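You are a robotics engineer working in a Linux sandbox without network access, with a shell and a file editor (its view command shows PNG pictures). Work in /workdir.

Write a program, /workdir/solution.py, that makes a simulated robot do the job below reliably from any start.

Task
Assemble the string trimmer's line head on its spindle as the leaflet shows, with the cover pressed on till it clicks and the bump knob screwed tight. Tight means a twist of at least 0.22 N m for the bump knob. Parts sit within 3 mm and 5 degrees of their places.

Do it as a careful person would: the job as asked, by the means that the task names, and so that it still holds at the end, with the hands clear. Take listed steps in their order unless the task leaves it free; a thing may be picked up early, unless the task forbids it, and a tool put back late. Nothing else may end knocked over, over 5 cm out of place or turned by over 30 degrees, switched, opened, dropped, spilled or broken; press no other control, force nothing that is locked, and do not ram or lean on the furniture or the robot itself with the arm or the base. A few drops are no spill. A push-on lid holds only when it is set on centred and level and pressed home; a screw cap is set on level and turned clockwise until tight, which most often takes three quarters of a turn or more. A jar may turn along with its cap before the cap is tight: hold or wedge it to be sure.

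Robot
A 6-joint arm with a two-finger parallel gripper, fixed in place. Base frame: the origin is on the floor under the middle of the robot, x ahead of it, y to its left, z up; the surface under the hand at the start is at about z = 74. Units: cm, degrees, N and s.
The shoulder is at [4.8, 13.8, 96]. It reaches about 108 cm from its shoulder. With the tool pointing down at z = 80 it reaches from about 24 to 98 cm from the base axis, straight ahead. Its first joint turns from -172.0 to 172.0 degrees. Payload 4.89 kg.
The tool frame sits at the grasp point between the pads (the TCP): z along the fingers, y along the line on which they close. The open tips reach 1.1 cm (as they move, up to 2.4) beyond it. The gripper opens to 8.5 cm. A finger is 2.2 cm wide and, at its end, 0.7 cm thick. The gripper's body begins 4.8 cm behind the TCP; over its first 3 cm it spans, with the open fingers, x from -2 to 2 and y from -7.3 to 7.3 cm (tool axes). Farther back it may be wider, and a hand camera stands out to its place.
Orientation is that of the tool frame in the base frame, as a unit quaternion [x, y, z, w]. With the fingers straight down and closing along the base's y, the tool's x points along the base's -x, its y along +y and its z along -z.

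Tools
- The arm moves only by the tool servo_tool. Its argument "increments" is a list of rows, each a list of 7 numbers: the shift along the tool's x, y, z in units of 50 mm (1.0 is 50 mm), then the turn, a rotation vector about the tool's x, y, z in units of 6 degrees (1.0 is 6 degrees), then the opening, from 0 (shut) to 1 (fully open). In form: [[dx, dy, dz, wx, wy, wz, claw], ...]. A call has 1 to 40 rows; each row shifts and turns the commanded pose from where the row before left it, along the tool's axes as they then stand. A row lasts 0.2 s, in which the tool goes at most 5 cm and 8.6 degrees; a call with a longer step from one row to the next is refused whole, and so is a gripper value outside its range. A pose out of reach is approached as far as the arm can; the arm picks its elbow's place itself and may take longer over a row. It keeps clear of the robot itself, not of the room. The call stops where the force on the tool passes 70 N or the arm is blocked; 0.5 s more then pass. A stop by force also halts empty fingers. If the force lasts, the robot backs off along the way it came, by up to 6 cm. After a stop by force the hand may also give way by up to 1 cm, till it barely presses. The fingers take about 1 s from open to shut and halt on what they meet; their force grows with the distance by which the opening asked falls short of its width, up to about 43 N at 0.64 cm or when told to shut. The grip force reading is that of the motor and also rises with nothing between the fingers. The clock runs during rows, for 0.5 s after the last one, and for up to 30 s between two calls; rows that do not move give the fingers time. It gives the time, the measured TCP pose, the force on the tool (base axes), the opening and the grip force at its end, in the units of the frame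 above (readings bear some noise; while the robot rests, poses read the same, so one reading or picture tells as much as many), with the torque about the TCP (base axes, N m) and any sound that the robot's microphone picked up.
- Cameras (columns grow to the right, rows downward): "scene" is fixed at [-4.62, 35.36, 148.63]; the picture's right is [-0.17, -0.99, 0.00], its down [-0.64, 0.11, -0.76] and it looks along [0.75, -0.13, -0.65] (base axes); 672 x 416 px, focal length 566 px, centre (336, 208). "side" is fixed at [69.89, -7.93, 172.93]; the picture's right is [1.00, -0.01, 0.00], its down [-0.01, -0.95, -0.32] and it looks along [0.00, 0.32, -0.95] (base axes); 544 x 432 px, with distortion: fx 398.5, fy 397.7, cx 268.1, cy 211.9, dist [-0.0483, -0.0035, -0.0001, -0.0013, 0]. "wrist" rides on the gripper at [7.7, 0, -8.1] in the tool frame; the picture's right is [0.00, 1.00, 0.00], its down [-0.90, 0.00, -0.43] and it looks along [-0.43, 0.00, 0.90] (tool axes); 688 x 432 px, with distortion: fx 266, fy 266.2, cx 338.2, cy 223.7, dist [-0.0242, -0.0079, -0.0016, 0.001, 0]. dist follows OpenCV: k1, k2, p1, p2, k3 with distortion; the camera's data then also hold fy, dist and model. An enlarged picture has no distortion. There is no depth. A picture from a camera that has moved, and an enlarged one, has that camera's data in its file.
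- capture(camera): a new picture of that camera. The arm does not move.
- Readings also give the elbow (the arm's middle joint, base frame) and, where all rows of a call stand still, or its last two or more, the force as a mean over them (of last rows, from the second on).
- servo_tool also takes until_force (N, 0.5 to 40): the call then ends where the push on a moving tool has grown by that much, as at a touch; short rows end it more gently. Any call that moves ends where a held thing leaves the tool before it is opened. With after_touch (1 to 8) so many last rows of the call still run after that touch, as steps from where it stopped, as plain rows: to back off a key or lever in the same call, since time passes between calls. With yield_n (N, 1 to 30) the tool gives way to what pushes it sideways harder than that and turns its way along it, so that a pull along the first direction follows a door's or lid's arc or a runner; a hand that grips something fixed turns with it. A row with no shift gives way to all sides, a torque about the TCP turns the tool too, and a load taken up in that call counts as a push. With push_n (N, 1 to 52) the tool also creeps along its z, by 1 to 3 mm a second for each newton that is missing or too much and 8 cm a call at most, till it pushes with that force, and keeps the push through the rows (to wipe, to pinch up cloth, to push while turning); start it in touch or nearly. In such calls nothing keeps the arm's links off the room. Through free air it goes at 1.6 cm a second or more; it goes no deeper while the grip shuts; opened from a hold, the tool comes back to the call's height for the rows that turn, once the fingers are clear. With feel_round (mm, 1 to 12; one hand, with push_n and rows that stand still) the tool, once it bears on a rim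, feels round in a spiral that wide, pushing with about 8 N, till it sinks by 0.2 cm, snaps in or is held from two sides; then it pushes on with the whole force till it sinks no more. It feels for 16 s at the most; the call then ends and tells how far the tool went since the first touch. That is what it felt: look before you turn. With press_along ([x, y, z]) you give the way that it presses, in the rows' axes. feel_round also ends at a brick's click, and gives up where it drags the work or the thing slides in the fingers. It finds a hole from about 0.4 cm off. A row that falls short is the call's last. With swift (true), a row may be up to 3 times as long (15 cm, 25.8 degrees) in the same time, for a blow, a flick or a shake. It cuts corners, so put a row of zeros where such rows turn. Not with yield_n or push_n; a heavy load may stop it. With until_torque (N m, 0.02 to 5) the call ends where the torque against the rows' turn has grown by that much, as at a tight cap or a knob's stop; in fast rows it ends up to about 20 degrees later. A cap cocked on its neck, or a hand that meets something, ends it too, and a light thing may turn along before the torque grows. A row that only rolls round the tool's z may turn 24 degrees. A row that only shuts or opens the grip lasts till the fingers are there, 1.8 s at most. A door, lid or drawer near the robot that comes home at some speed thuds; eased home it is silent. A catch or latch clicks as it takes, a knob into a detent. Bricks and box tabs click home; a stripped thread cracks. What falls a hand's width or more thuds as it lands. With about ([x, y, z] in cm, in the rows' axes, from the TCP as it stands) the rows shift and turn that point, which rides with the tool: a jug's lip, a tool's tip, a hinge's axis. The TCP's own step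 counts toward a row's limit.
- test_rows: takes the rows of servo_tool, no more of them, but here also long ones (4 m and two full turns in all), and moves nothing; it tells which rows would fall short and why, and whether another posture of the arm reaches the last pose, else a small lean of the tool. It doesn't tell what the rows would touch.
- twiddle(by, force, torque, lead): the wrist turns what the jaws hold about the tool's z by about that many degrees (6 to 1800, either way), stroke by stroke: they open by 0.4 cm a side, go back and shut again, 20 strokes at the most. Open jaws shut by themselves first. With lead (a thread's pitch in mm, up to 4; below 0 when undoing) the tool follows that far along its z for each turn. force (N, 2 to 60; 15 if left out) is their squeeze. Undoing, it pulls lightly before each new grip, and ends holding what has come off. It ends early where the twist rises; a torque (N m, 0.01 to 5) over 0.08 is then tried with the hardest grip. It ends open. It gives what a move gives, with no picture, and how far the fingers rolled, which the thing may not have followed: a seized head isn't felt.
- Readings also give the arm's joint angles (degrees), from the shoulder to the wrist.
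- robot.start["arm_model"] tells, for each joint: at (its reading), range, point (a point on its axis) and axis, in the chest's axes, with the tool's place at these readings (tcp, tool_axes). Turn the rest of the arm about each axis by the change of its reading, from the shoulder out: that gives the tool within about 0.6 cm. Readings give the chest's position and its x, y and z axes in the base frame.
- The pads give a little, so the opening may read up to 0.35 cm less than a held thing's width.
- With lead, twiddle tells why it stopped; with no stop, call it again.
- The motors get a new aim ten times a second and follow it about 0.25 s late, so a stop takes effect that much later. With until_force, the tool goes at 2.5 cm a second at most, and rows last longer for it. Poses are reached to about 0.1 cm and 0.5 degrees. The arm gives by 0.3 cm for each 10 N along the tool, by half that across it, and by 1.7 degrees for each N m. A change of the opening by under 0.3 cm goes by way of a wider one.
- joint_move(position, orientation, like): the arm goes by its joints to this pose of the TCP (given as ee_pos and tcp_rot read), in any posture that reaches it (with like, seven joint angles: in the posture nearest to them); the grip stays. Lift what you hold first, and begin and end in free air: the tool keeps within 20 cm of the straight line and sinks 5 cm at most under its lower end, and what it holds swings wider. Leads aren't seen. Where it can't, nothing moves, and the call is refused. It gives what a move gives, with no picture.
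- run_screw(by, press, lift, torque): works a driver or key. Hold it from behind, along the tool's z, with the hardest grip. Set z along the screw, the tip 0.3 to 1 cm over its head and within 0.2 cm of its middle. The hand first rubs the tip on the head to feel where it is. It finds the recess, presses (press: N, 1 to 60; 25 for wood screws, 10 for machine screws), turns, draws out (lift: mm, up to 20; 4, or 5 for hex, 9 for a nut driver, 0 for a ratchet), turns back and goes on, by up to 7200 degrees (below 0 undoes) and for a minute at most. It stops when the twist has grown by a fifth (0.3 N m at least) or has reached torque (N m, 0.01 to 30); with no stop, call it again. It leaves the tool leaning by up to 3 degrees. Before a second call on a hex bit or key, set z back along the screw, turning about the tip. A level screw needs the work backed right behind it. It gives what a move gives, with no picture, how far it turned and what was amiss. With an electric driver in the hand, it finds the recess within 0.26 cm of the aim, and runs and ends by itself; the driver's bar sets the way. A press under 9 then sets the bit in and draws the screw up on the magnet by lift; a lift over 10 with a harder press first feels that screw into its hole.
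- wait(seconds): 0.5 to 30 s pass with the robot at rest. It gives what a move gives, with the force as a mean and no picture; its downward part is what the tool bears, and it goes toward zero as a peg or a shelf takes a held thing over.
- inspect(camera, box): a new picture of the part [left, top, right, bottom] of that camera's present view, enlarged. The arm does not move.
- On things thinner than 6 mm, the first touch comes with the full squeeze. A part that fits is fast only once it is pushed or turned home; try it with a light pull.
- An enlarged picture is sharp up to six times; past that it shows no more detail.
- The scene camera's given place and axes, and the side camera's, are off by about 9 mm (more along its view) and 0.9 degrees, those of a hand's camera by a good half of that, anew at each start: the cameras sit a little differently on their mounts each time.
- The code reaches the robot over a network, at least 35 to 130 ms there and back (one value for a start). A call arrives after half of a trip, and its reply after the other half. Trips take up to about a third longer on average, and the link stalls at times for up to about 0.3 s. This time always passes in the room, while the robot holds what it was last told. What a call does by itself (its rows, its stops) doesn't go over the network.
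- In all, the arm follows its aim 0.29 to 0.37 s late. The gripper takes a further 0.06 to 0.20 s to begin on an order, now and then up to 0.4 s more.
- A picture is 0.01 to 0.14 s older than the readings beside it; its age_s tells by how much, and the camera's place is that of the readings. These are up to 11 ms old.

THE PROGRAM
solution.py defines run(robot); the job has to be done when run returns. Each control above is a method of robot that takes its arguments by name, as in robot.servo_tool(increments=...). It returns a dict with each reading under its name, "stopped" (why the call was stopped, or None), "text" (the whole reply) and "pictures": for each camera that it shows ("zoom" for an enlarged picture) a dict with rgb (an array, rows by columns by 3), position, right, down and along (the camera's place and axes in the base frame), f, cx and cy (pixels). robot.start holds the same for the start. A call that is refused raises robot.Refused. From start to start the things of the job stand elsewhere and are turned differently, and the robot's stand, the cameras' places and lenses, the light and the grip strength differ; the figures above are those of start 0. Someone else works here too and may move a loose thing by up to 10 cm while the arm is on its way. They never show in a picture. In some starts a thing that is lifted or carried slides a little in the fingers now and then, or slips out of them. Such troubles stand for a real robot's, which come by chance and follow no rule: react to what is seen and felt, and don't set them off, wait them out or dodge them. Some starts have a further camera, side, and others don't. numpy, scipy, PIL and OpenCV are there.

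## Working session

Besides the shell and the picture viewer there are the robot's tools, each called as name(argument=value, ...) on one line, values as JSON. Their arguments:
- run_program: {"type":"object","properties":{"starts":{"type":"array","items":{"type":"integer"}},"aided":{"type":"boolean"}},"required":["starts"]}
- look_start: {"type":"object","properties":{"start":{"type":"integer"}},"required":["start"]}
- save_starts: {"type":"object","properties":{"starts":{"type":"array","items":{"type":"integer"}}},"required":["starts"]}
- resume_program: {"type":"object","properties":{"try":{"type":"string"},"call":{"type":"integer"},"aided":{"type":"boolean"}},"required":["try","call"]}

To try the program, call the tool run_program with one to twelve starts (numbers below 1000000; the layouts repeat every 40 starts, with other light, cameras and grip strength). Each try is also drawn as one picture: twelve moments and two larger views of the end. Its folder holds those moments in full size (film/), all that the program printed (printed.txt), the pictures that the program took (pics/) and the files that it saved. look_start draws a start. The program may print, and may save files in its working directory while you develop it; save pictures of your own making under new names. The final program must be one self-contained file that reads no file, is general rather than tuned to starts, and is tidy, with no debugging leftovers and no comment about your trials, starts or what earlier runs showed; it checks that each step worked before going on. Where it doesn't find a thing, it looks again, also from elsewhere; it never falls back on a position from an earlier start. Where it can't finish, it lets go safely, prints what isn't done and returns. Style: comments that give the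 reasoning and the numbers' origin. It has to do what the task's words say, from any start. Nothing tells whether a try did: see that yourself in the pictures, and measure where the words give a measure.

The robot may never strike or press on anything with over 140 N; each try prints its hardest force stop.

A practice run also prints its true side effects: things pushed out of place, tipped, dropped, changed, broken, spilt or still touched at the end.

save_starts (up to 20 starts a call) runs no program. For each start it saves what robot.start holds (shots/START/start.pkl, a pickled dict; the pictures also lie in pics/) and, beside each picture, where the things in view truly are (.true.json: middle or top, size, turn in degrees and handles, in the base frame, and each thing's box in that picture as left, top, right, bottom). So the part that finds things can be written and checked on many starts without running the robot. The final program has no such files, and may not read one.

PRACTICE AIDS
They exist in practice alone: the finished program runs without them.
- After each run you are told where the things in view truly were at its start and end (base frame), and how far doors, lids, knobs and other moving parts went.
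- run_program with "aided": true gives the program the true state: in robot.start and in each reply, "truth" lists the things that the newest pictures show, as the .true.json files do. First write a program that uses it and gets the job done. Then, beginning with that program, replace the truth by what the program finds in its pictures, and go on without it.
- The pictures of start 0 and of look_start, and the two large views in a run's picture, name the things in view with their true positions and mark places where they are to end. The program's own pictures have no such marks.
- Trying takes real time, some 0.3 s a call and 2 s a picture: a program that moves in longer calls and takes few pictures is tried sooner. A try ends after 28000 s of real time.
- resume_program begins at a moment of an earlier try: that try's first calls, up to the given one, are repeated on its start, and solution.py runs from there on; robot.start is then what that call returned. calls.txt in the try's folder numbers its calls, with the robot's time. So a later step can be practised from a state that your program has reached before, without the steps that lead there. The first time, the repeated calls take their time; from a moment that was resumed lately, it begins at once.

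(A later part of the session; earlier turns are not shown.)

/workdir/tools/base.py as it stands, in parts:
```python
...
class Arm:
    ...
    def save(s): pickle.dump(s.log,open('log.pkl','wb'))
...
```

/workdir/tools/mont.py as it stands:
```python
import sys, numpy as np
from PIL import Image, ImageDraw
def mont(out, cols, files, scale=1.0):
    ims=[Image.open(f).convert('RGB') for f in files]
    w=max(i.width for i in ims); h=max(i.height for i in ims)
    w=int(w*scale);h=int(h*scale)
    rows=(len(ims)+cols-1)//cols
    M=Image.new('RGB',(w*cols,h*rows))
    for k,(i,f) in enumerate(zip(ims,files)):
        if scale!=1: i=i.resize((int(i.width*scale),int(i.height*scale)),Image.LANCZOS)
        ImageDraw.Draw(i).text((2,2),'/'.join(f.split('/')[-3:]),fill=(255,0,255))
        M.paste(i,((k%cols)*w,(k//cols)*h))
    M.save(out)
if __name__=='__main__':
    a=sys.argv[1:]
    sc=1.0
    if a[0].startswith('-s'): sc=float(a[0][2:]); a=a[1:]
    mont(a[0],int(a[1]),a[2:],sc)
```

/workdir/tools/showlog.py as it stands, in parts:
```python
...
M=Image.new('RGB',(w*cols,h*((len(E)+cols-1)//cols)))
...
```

View /workdir/start0/pics/000_scene.png

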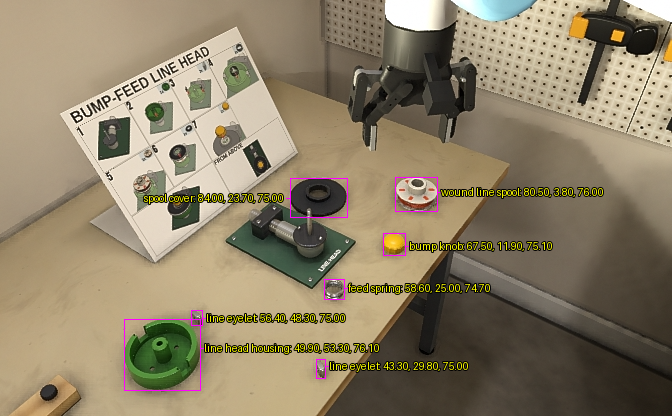

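```bash
cd /workdir && cat solution.py && cat tools/base.py && cat tools/m_parts.py && cat shots/0/pics/*scene*.true.json | head -150
```

```text
import numpy as np, json, pickle, time
from PIL import Image
from scipy.spatial.transform import Rotation as Rot
def down(yaw, lean=0.0):
    # yaw: heading of the camera's view; lean>0 tips the tool so that the camera looks more straight down
    return (Rot.from_euler('z', yaw, degrees=True)*Rot.from_euler('y', 180+lean, degrees=True)).as_matrix()
class Arm:
    def __init__(s, robot):
        s.robot=robot; s.r=robot.start; s.claw=min(1,s.r['gripper_width']/8.5); s.log=[]
    @property
    def p(s): return np.array(s.r['ee_pos'],float)
    @property
    def R(s): return Rot.from_quat(s.r['tcp_rot']).as_matrix()
    def rows(s,p,R,step=4.0,turn=7.0):
        p0,R0=s.p,s.R
        rv=Rot.from_matrix(R0.T@R).as_rotvec()
        n=int(max(1,np.ceil(np.linalg.norm(p-p0)/step),np.ceil(np.degrees(np.linalg.norm(rv))/turn)))
        out=[]
        for i in range(n):
            Ri=R0@Rot.from_rotvec(rv*i/n).as_matrix()
            out.append([*(Ri.T@(p-p0)/n/5),*(np.degrees(rv)/n/6),s.claw])
        return [[float(x) for x in r] for r in out]
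    def go(s,p,R=None,step=4.0,turn=7.0,still=0,**kw):
        p=np.array(p,float); R=s.R if R is None else R
        rows=s.rows(p,R,step,turn)+[[0,0,0,0,0,0,s.claw]]*still
        for i in range(0,len(rows),40):
            s.r=s.robot.servo_tool(increments=rows[i:i+40],**kw)
            if s.r['stopped']: break
        e=np.degrees(Rot.from_matrix(s.R@R.T).as_rotvec())
        print('go',np.round(p,2),'err',np.round(s.p-p,2),np.round(e,2),'t',s.r['time'],'F',s.r['wrist_force'],'T',s.r['ft_torque'],'w',s.r['gripper_width'],s.r['stopped'])
        return s.r
    def grip(s,w,n=1):
        s.claw=float(np.clip(w/8.5,0,1))
        s.r=s.robot.servo_tool(increments=[[0,0,0,0,0,0,s.claw]]*n)
        print('grip',w,s.r['gripper_width'],s.r['gripper_force'],s.r['ee_pos'],s.r['wrist_force'],s.r['time'])
    def snap(s,tag,box=None,cam='wrist'):
        r=s.robot.capture(camera=cam) if box is None else s.robot.inspect(camera=cam,box=[int(round(b)) for b in box])
        pic=dict(list(r['pictures'].values())[0])
        s.log.append(dict(tag=tag,cam=cam,box=box,pic=pic,r={k:v for k,v in s.r.items() if k!='pictures'},r2={k:v for k,v in r.items() if k!='pictures'}))
        return pic
    def zoom(s,tag,P,rad,cam='wrist'):
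        c=s.robot.start['pictures'][cam]
        if cam=='wrist':
            pos=s.p+s.R@np.array([7.7,0,-8.06]); A=(s.R@np.array([[0,1,0],[-0.9029,0,-0.4299],[-0.4299,0,0.9029]]).T).T
        else:
            pos=c['position']; A=np.array([c['right'],c['down'],c['along']])
        q=A@(np.array(P)-pos); H,W=c['rgb'].shape[:2]
        u=c['cx']+c['f']*q[0]/q[2]; v=c['cy']+c['f']*q[1]/q[2]; h=c['f']*rad/q[2]; w=h*W/H
        return s.snap(tag,[max(0,u-w),max(0,v-h),min(W,u+w),min(H,v+h)],cam)
    def view(s,P,yaw,dist,lean=0.0,up=8):
        R=down(yaw,lean)
        a=np.radians(25.46-up)
        pos=np.array(P)-dist*(R@np.array([-np.sin(a),0,np.cos(a)]))
        return s.go(pos-R@np.array([7.7,0,-8.06]),R,still=1)
    def save(s): pickle.dump(s.log,open('log.pkl','wb'))
def tip(w): return 1.08+np.sqrt(5.75**2-(w/2-0.55)**2)-4.4
def settle(a,p,R,n=4,tol=0.05):
    for i in range(n):
        a.go(p,R,still=1)
        if np.linalg.norm((a.p-p)[:2])<tol and abs(a.p[2]-p[2])<0.12: break
def truth(a,name):
    for t in a.r.get('truth',[]):
        if name in t['name']: print('   TRUE',t)
def extra(r):
    print('   ',[l for l in r['text'].split('\n') if not l.startswith(('time','ee_pos','tcp_rot','wrist_f','ft_t','gripper_w','joint','elbow','chest'))])
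def run(robot):
    a=Arm(robot)
    a.go([68.59,27.59,86.5])
    for i in range(8):
        a.r=robot.twiddle(by=240,force=30,torque=0.35,lead=1.25); print(a.r['time'],a.r['ee_pos'],a.r['wrist_force'],a.r['ft_torque'],a.r['gripper_width'],a.r['joint angles'][6]); extra(a.r); truth(a,'knob')
        if a.r['stopped'] or a.r['fingers rolled']<235: break
    print(a.r.keys(), a.r['stopped'])
    a.r=robot.servo_tool(increments=[[0,0,0,0,0,-3,0.75]]*5); a.grip(0)
    for i in range(8):
        a.r=robot.servo_tool(increments=[[0,0,0,0,0,0.15,0]]+[[0]*7]*4); print(a.r['ee_pos'],a.r['wrist_force'],a.r['ft_torque'],a.r['joint angles'][6]); extra(a.r); truth(a,'knob')
        if abs(a.r['ft_torque'][2])>0.45: break
    a.grip(6.5); a.go([68.59,27.59,95]); a.snap('x'); a.zoom('x',[68.6,27.6,83],7,'scene')
    a.save()
import numpy as np, json, pickle, time
from PIL import Image
from scipy.spatial.transform import Rotation as Rot
def down(yaw, lean=0.0):
    # yaw: heading of the camera's view; lean>0 tips the tool so that the camera looks more straight down
    return (Rot.from_euler('z', yaw, degrees=True)*Rot.from_euler('y', 180+lean, degrees=True)).as_matrix()
class Arm:
    def __init__(s, robot):
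        s.robot=robot; s.r=robot.start; s.claw=min(1,s.r['gripper_width']/8.5); s.log=[]
    @property
    def p(s): return np.array(s.r['ee_pos'],float)
    @property
    def R(s): return Rot.from_quat(s.r['tcp_rot']).as_matrix()
    def rows(s,p,R,step=4.0,turn=7.0):
        p0,R0=s.p,s.R
        rv=Rot.from_matrix(R0.T@R).as_rotvec()
        n=int(max(1,np.ceil(np.linalg.norm(p-p0)/step),np.ceil(np.degrees(np.linalg.norm(rv))/turn)))
        out=[]
        for i in range(n):
            Ri=R0@Rot.from_rotvec(rv*i/n).as_matrix()
            out.append([*(Ri.T@(p-p0)/n/5),*(np.degrees(rv)/n/6),s.claw])
        return [[float(x) for x in r] for r in out]
    def go(s,p,R=None,step=4.0,turn=7.0,still=0,**kw):
        p=np.array(p,float); R=s.R if R is None else R
        rows=s.rows(p,R,step,turn)+[[0,0,0,0,0,0,s.claw]]*still
        for i in range(0,len(rows),40):
            s.r=s.robot.servo_tool(increments=rows[i:i+40],**kw)
            if s.r['stopped']: break
        e=np.degrees(Rot.from_matrix(s.R@R.T).as_rotvec())
        print('go',np.round(p,2),'err',np.round(s.p-p,2),np.round(e,2),'t',s.r['time'],'F',s.r['wrist_force'],'T',s.r['ft_torque'],'w',s.r['gripper_width'],s.r['stopped'])
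        return s.r
    def grip(s,w,n=1):
        s.claw=float(np.clip(w/8.5,0,1))
        s.r=s.robot.servo_tool(increments=[[0,0,0,0,0,0,s.claw]]*n)
        print('grip',w,s.r['gripper_width'],s.r['gripper_force'],s.r['ee_pos'],s.r['wrist_force'],s.r['time'])
    def snap(s,tag,box=None,cam='wrist'):
        r=s.robot.capture(camera=cam) if box is None else s.robot.inspect(camera=cam,box=[int(round(b)) for b in box])
        pic=dict(list(r['pictures'].values())[0])
        s.log.append(dict(tag=tag,cam=cam,box=box,pic=pic,r={k:v for k,v in s.r.items() if k!='pictures'},r2={k:v for k,v in r.items() if k!='pictures'}))
        return pic
    def zoom(s,tag,P,rad,cam='wrist'):
        c=s.robot.start['pictures'][cam]
        if cam=='wrist':
            pos=s.p+s.R@np.array([7.7,0,-8.06]); A=(s.R@np.array([[0,1,0],[-0.9029,0,-0.4299],[-0.4299,0,0.9029]]).T).T
        else:
            pos=c['position']; A=np.array([c['right'],c['down'],c['along']])
        q=A@(np.array(P)-pos); H,W=c['rgb'].shape[:2]
        u=c['cx']+c['f']*q[0]/q[2]; v=c['cy']+c['f']*q[1]/q[2]; h=c['f']*rad/q[2]; w=h*W/H
        return s.snap(tag,[max(0,u-w),max(0,v-h),min(W,u+w),min(H,v+h)],cam)
    def view(s,P,yaw,dist,lean=0.0,up=8):
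        R=down(yaw,lean)
        a=np.radians(25.46-up)
        pos=np.array(P)-dist*(R@np.array([-np.sin(a),0,np.cos(a)]))
        return s.go(pos-R@np.array([7.7,0,-8.06]),R,still=1)
    def save(s): pickle.dump(s.log,open('log.pkl','wb'))
def tip(w): return 1.08+np.sqrt(5.75**2-(w/2-0.55)**2)-4.4
def settle(a,p,R,n=4,tol=0.05):
    for i in range(n):
        a.go(p,R,still=1)
        if np.linalg.norm((a.p-p)[:2])<tol and abs(a.p[2]-p[2])<0.12: break
def truth(a,name):
    for t in a.r.get('truth',[]):
        if name in t['name']: print('   TRUE',t)
def extra(r):
    print('   ',[l for l in r['text'].split('\n') if not l.startswith(('time','ee_pos','tcp_rot','wrist_f','ft_t','gripper_w','joint','elbow','chest'))])
import sys; sys.path.insert(0,'/workdir/tools')
from vis import *
np.set_printoptions(precision=3,suppress=True,linewidth=160)
L=pickle.load(open('/workdir/runs/004_start0/log.pkl','rb'))
m=np.array([-0.5685,0.1354,-0.2517,-0.0073,-0.0025,0.0035,-0.005])
Z=73.97
def hidden(P,eye,rings=(),box=()):
    t=np.linspace(0.15,10,200); d=eye-P; d/=np.linalg.norm(d,axis=1,keepdims=True)
    Q=P[:,None]+t[None,:,None]*d[:,None]; h=np.zeros(len(P),bool); rr=np.hypot(Q[...,0],Q[...,1])
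    for r0,r1,z0,z1 in rings: h|=((rr>r0)&(rr<r1)&(Q[...,2]>z0)&(Q[...,2]<z1)).any(1)
    for lo,hi in box: h|=((Q>lo)&(Q<hi)).all(2).any(1)
    return h
def mk(fn):
    cache={}
    def model(x,i,c):
        R=Rz(x.get('yaw',0)); o=np.array([x['x'],x['y'],Z]); eye=(c.p-o)@R
        E,rings,box=fn(x,eye); E=np.vstack(E)
        if i not in cache: cache[i]=~hidden(E[:,:3],eye,rings,box)
        return E[:,:3]@R.T+o,E[:,3:]@R.T,cache[i]
    model.cache=cache
    return model
def arcs(r,z): return np.vstack([circ(r,z,40,a0=16,a1=164),circ(r,z,40,a0=196,a1=344)])
def housing(x,eye):
    E=[arcs(x['ro'],x['h']),arcs(x['ri'],x['h']),circ(x['rb'],0),circ(x['bt'],x['hb'],30),circ(x['br'],x['hc'],30),circ(x['bore'],x['hb']-.1,20),limbs(x['br'],1,3.8,eye)]
    E+=[circ(x['hr'],x['fl'],12,(0,s*x['hd'])) for s in (1,-1)]
    E+=[seg([s*4.65,t*x['sw'],x['h']],[s*4.82,t*x['sw'],x['h']],3) for s in (1,-1) for t in (1,-1)]
    E+=[seg([s*np.sqrt(x['ro']**2-x['sw']**2),t*x['sw'],1.5],[s*np.sqrt(x['ro']**2-x['sw']**2),t*x['sw'],x['h']],6) for s in (1,-1) for t in (1,-1)]
    E+=[circ(r,x['sz'],6,a0=a-7,a1=a+7) for a in (0,180) for r in (x['ro'],x['ri'])]
    return E,[(x['ri'],x['ro'],0,x['sz']),(0,x['br'],0,x['hc'])],[]
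def eyelet(x,eye):
    a,b,c,d,h=x['a'],x['b'],x['c'],x['d'],x['h']; E=[]
    for s in (1,-1):
        E+=[seg([s*a,-b,h],[s*a,b,h]),seg([s*a,-b,0],[s*a,b,0]),seg([-c,s*d,h],[c,s*d,h],4),seg([-c,s*d,0],[c,s*d,0],4)]
        for t in (1,-1):
            E+=[seg([t*c,s*b,h],[t*c,s*d,h],4),seg([t*c,s*b,h],[t*a,s*b,h],3),seg([t*c,s*d,0],[t*c,s*d,h],8),seg([t*a,s*b,0],[t*a,s*b,h],8)]
    return E,[],[([-a,-b,0],[a,b,h]),([-c,-d,0],[c,d,h])]
def spring(x,eye): return [circ(x['ro'],x['h']),circ(x['ri'],x['h']),circ(x['rb'],0.05)],[(x['ri'],x['ro'],0,x['h'])],[]
def knob(x,eye): return [circ(x['ro'],x['h']),circ(x['ro'],0)],[(0,x['ro'],0,x['h']),(0,1.7,0,2.)],[]
def spool(x,eye): return [circ(x['ro'],x['h']),circ(x['ro'],0),circ(x['ht'],x['H']),circ(x['hr'],x['Hc']),circ(x['bore'],x['H']),limbs(x['hr'],x['h'],x['Hc'],eye)],[(1.4,x['ro'],x['h']-.2,x['h']),(1.4,x['ro'],0,0.2),(1.4,x['hr'],0,x['Hc'])],[]
def cover(x,eye): return [circ(x['ro'],x['h']),circ(x['rb'],0),circ(x['hr'],x['H']),circ(x['bore'],x['H']),limbs(x['hr'],x['h'],x['H'],eye)],[(2.1,x['ro'],0,x['h']),(2.1,x['hr'],0,x['H'])],[]
S=dict(housing=(housing,dict(x=49.9,y=53.3,yaw=-137,ro=5.4,ri=4.6,h=3.1,rb=5.2,bt=1.0,br=1.15,hb=4.2,hc=4.0,bore=.45,hr=.36,fl=.4,hd=2.4,sw=.85,sz=1.1)),
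 eyelet=(eyelet,dict(x=43.3,y=29.8,yaw=-74,a=.4,b=.8,c=.15,d=1.1,h=2)),
 spring=(spring,dict(x=58.6,y=25,ro=1.72,ri=1.45,h=1.4,rb=1.75)),
 knob=(knob,dict(x=67.5,y=11.9,ro=2.05,h=1.6)),
 spool=(spool,dict(x=80.5,y=3.8,ro=4.2,h=2.2,ht=1.7,hr=1.9,H=4,Hc=3.8,bore=1.27)),
 cover=(cover,dict(x=84,y=23.7,ro=5.8,rb=5.85,h=1.0,hr=2.55,H=2,bore=2.0)))
allc=[];allm=[]
for k,(fn,x) in S.items():
    cams=[Cam(e['pic'],m) for e in L if e['tag']==k]
    mod=mk(fn)
    x=fit(cams,mod,x,['x','y'],(12,8),verbose=False); mod.cache.clear()
    x=fit(cams,mod,x,list(x),(8,6,4),verbose=False); mod.cache.clear()
    x=fit(cams,mod,x,list(x),(3,))
    print(k,{k:round(float(v),3) for k,v in x.items()})
    allc.append(cams[-1]); allm.append(mod(x,len(cams)-1,cams[-1]))
    if k=='housing':
        ims=[]
        for e in [L[1],L[2],L[4],L[5],L[10],L[11]]:
            c=Cam(e['pic'],m)
            for s in (1,-1):
                g=np.mgrid[4.3:5.7:0.005,-1.5:1.5:0.005]
                P=np.stack([s*g[0],s*g[1],0*g[0]+x['h']],-1)@Rz(x['yaw']).T+[x['x'],x['y'],Z]
                uv=c.proj(P).astype(np.float32)
                if 0<uv[140,300,0]<688 and 0<uv[140,300,1]<430:
                    im=cv2.remap(c.rgb,uv[...,0],uv[...,1],cv2.INTER_CUBIC); im[::20,::4]=255; im[::4,::20]=255; im[140,::2]=[255,0,0]; im[::2,100::200]=[255,0,0]; ims.append(im)
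        Image.fromarray(np.vstack([np.hstack(ims[:3]),np.hstack(ims[3:6])])).save('/workdir/tmp/b.png')
draw(allc,lambda x,i,c:allm[i],None,'/workdir/tmp/a.png')
{"time_s": 0.0, "things": [{"name": "line head housing", "centre": [49.9, 53.3, 76.1], "size": [10.8, 10.8, 4.2], "yaw": -137.0, "tilt": 0, "foot_top_z": [74.0, 78.2], "box": [124, 319, 200, 390]}, {"name": "line eyelet", "centre": [43.3, 29.8, 75.0], "size": [0.8, 2.2, 2.0], "yaw": -74.0, "tilt": 0, "foot_top_z": [74.0, 76.0], "box": [316, 359, 325, 378]}, {"name": "line eyelet", "centre": [56.4, 48.3, 75.0], "size": [0.8, 2.2, 2.0], "yaw": -54.0, "tilt": 0, "foot_top_z": [74.0, 76.0], "box": [191, 310, 202, 325]}, {"name": "feed spring", "centre": [58.6, 25.0, 74.7], "size": [3.5, 3.5, 1.4], "yaw": 82.0, "tilt": 0, "foot_top_z": [74.0, 75.4], "box": [324, 279, 344, 299]}, {"name": "wound line spool", "centre": [80.5, 3.8, 76.0], "size": [8.4, 8.4, 4.0], "yaw": -39.0, "tilt": 0, "foot_top_z": [74.0, 78.0], "box": [395, 177, 437, 211]}, {"name": "spool cover", "centre": [84.0, 23.7, 75.0], "size": [11.7, 11.7, 2.0], "yaw": -58.0, "tilt": 0, "foot_top_z": [74.0, 76.0], "box": [290, 178, 347, 217]}, {"name": "bump knob", "centre": [67.5, 11.9, 75.1], "size": [4.2, 4.2, 2.3], "yaw": -142.0, "tilt": 0, "foot_top_z": [74.0, 76.3], "box": [383, 233, 405, 255]}]}
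```

```bash
cd /workdir && python tools/mont.py -s0.62 tmp/a.png 4 $(for i in 1 2 3 4 5 6 7 8 9 10 11 12 13 14 15 16 17 18 19 40; do ls shots/$i/pics/*scene.png; done) && python tools/showlog.py 2>&1 | head -3; cat tools/showlog.py; ls runs; python -c "
import pickle
for r in ['003','004','006','007']:
    L=pickle.load(open(f'runs/{r}_start0/log.pkl','rb')); print(r,[e['tag'] for e in L])
"
```

```text
Traceback (most recent call last):
  File "/workdir/tools/showlog.py", line 3, in <module>
    L=pickle.load(open(sys.argv[1]+'/log.pkl','rb'))
import sys,pickle,numpy as np
from PIL import Image, ImageDraw
L=pickle.load(open(sys.argv[1]+'/log.pkl','rb'))
tags=sys.argv[2].split(','); cols=int(sys.argv[3]); sc=float(sys.argv[4]) if len(sys.argv)>4 else 1
E=[(i,e) for i,e in enumerate(L) if e['tag'] in tags or str(i) in tags or tags==['all']]
w,h=int(688*sc),int(432*sc)
M=Image.new('RGB',(w*cols,h*((len(E)+cols-1)//cols)))
for k,(i,e) in enumerate(E):
    im=Image.fromarray(e['pic']['rgb']); im=im.resize((int(im.width*sc),int(im.height*sc)),Image.LANCZOS)
    ImageDraw.Draw(im).text((2,2),f"{i} {e['tag']} f={e['pic']['f']}",fill=(255,0,255))
    M.paste(im,((k%cols)*w,(k//cols)*h))
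M.save('/workdir/tmp/a.png')
001_start0
003_start0
004_start0
005_start0
006_start0
007_start0
008_start0
009_start0
003 ['full', 'fix', 'disc', 'full', 'fix', 'disc', 'full', 'fix', 'disc', 'full', 'fix', 'disc', 'full', 'fix', 'disc', 'full', 'fix', 'disc', 'full', 'fix', 'disc', 'full', 'fix', 'disc', 'full', 'fix', 'disc', 'full', 'fix', 'disc']
004 ['housing', 'slot', 'slot', 'housing', 'slot', 'slot', 'housing', 'slot', 'slot', 'housing', 'slot', 'slot', 'eyelet', 'eyelet', 'eyelet', 'eyelet', 'spring', 'spring', 'knob', 'knob', 'spool', 'spool', 'cover', 'cover', 'hand', 'hand', 'hand', 'hand', 'hand', 'hand', 'hand', 'hand']
006 ['held', 'held', 'held', 'held', 'held', 'held', 'held', 'held', 'held', 'held', 'held', 'held', 'held', 'held']
007 ['held', 'held', 'held', 'held', 'held', 'held', 'held', 'held', 'held', 'held', 'held', 'held', 'held', 'held', 'held']
```

View /workdir/tmp/a.png

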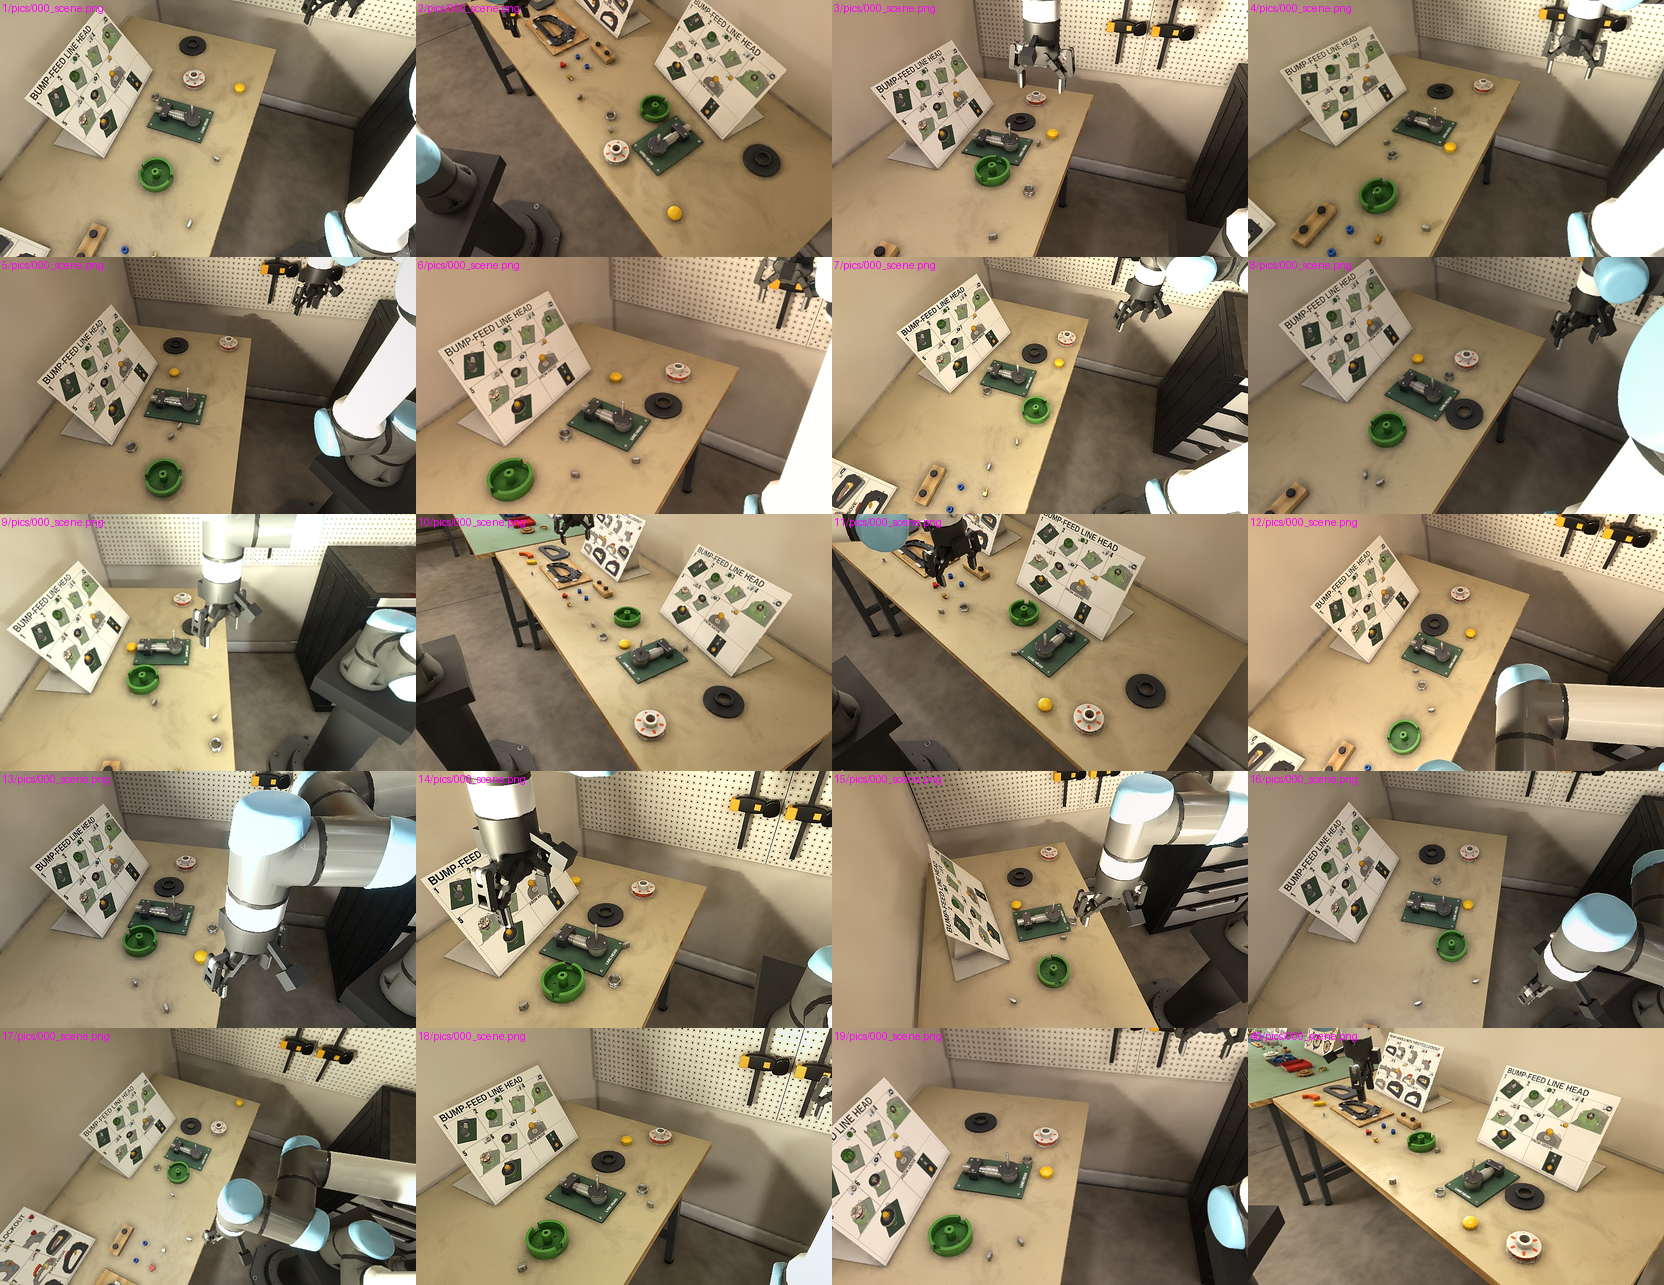

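```bash
cd /workdir && python tools/showlog.py runs/006_start0 all 5 0.5 && cp tmp/a.png tmp/b.png && python tools/showlog.py runs/007_start0 all 5 0.5 && python -c "
from PIL import Image
a=Image.open('tmp/b.png');b=Image.open('tmp/a.png');M=Image.new('RGB',(a.width,a.height+b.height));M.paste(a,(0,0));M.paste(b,(0,a.height));M.save('tmp/a.png')"; cat tools/m_fix3.py; cat tools/t_plate.py
```

```text
import sys; sys.path.insert(0,'/workdir/tools')
from vis import *
np.set_printoptions(precision=3,suppress=True,linewidth=160)
L=pickle.load(open('/workdir/runs/003_start0/log.pkl','rb'))
F=[e for e in L if e['tag'] in('fix','disc')]
F+=pickle.load(open('/workdir/runs/005_start0/log.pkl','rb'))[::10]
cams=[Cam(e['pic']) for e in F]
def hidden(P,eye,cyl=(),box=()):
    t=np.linspace(0.15,14,140); d=eye-P; d/=np.linalg.norm(d,axis=1,keepdims=True)
    Q=P[:,None]+t[None,:,None]*d[:,None]; h=np.zeros(len(P),bool)
    for r,z0,z1 in cyl: h|=((np.hypot(Q[...,0],Q[...,1])<r)&(Q[...,2]>z0)&(Q[...,2]<z1)).any(1)
    for lo,hi in box: h|=((Q>lo)&(Q<hi)).all(2).any(1)
    return h
cache={}
def model(x,i,c):
    m=np.array([x[f'm{k}'] for k in range(7)])
    c.set(m)
    R=Rz(x['yaw']); o=np.array([x['x'],x['y'],0]); eye=(c.p-o)@R
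    a,b,w,z,zb=x['a'],x['b'],x['w'],x['zp'],x['zb']
    z1,z2,z3,z4=[zb if t else z for t in (eye[0]<a,eye[0]>b,eye[1]>w,eye[1]<-w)]
    az=np.degrees(np.arctan2(eye[1],eye[0])); h=np.degrees(np.arccos(min(1,3/np.hypot(*eye[:2]))))
    E=[seg([a,-w,z1],[a,w,z1]),seg([b,-w,z2],[b,w,z2]),seg([a,w,z3],[b,w,z3],30),seg([a,-w,z4],[b,-w,z4],30),circ(x['rd'],x['zd'],40,a0=az+h,a1=az+360-h),limbs(x['rs'],x['zd']+0.3,83,eye),circ(x['rt'],x['zt'],12)]
    E+=[circ(x['rsc'],x['zsc'],8,(u,v),az+90,az+270) for u in (x['sa'],x['sb']) for v in (x['sw'],-x['sw'])]
    E=np.vstack(E)
    if i not in cache: cache[i]=~hidden(E[:,:3],eye,[(2.9,74,78.5),(0.33,78,84.5)],[([2.9,-1.8,75],[16.5,1.8,78]),([9.5,-3.5,74],[13,3.5,79])])
    return E[:,:3]@R.T+o,E[:,3:]@R.T,cache[i]
x=dict(x=68.55,y=27.46,yaw=44.7,a=-5.5,b=15,w=7,zp=74.6,zb=74,rd=3,zd=78.8,rs=0.4,rt=0.28,zt=84.8,m0=-.54,m1=.219,m2=-.6,m3=-.0062,m4=-0.003,m5=.003,m6=0,rsc=.38,zsc=74.8,sa=-4.35,sb=13.9,sw=5.85)
free=[k for k in x if k!='m6']
x=fit(cams,model,x,free,(8,4,3))
print({k:round(float(v),4) for k,v in x.items()})
x2=fit(cams,model,x,list(x),(3,))
print({k:round(float(v),4) for k,v in x2.items()})
exec(open('/workdir/tools/lib.py').read())
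ims=[];out={}
for i,s,th in shots():
    txt=''
    for cam in ('scene','side','wrist'):
        if cam not in s['pictures']: txt+=' | none'; continue
        v=View(s['pictures'][cam]); g=sorted(plate_guesses(v),key=lambda x:-x[0])
        txt+=' | '+cam[:2]+' '+','.join(f'{x[0]:.2f}' for x in g[:3])
        if g:
            p,sc=match(v,FIXTURE,[g[0][1]@turn('z',a) for a in range(-12,13,3)],4,0.2)
            p,q=refine([v],FIXTURE,p,(2,2,1,0,0,10),(0.6,0.3))
            txt+=f' ({p[0,3]:.0f},{p[1,3]:.0f},{yaw_of(p):.0f}) {sc:.2f} {q:.2f}'
            if cam=='scene': out[i]=p
    print(i,txt)
pickle.dump(out,open('/workdir/tmp/fix.pkl','wb'))
```

View /workdir/tmp/a.png

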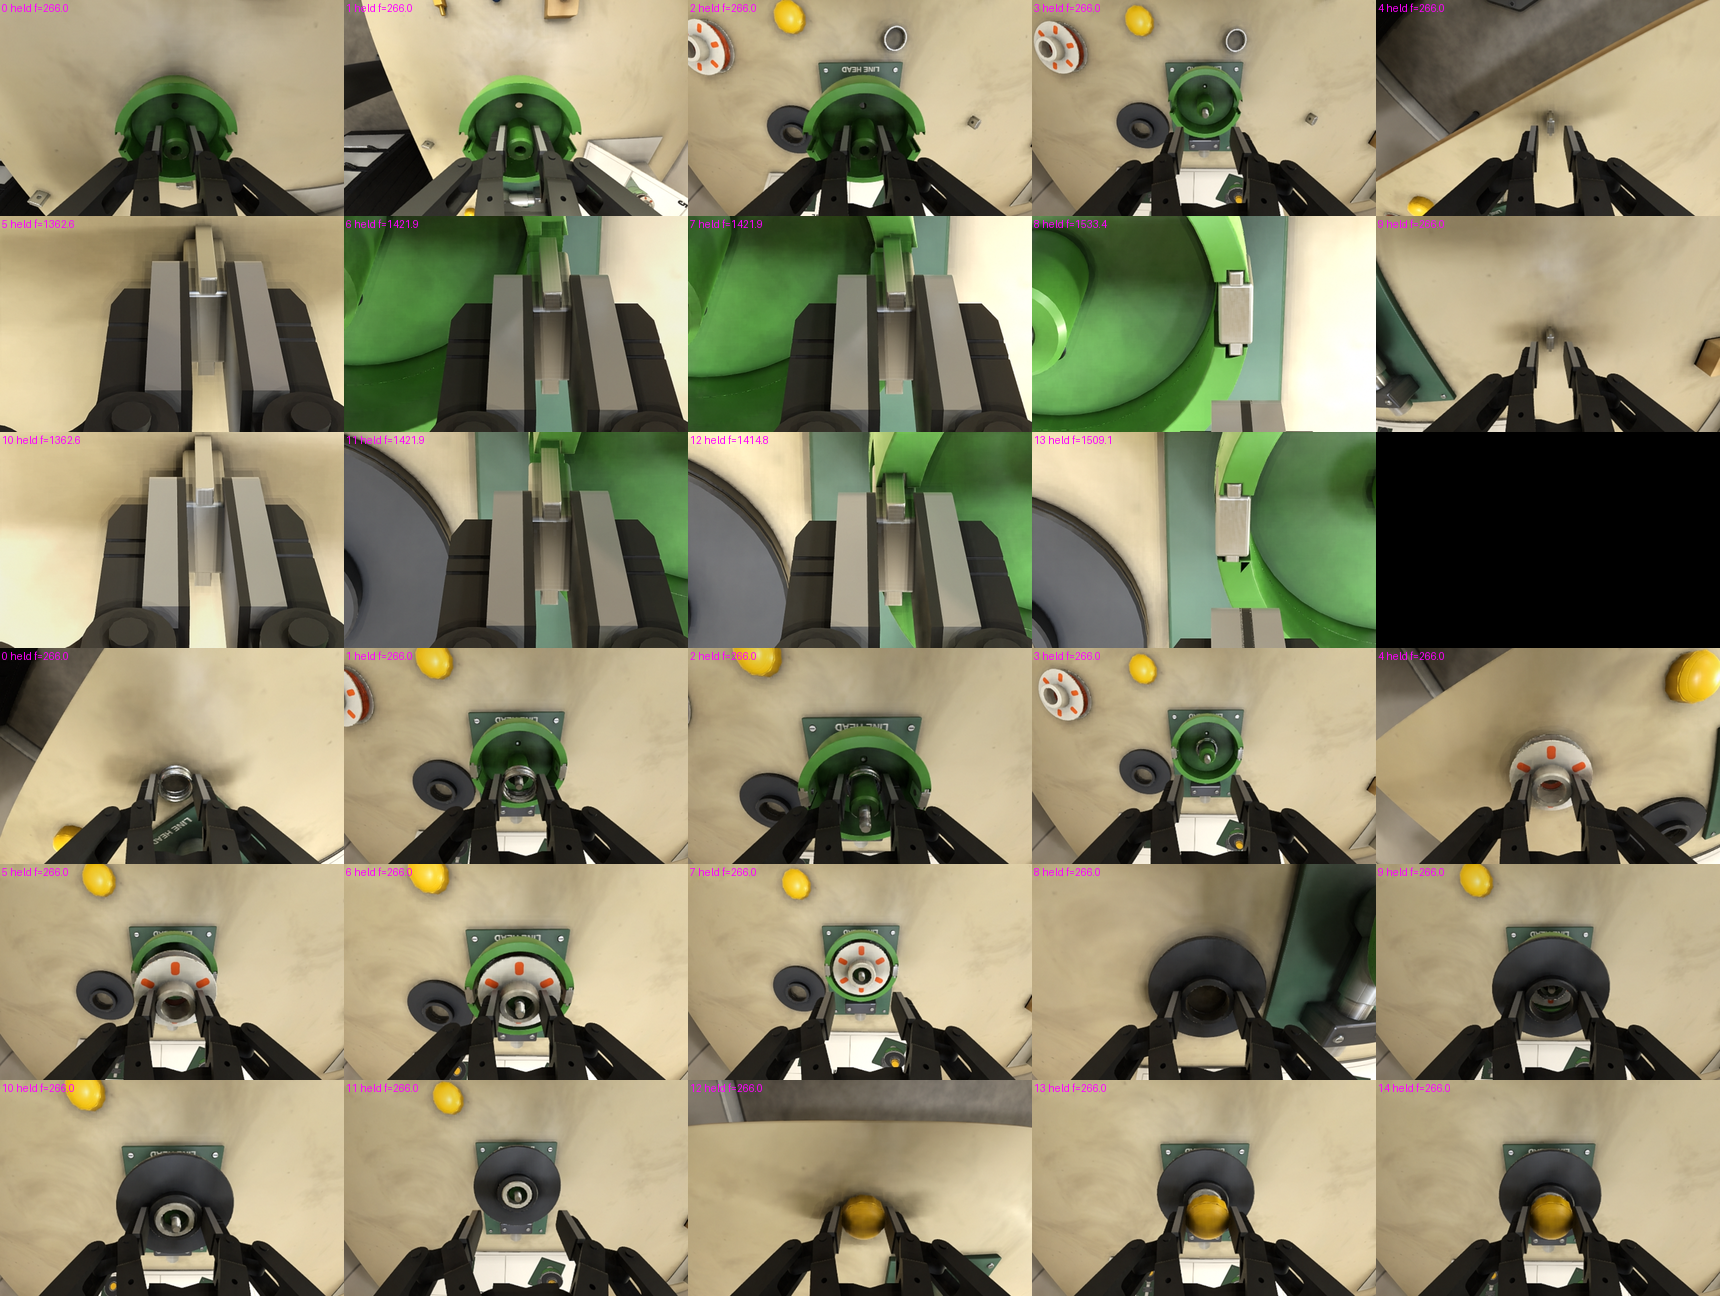

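```bash
cd /workdir && python tools/showlog.py runs/004_start0 0,12,13,14,15,16,17,18,19,20,21,22 3 0.85
```

```text
(no output)
```

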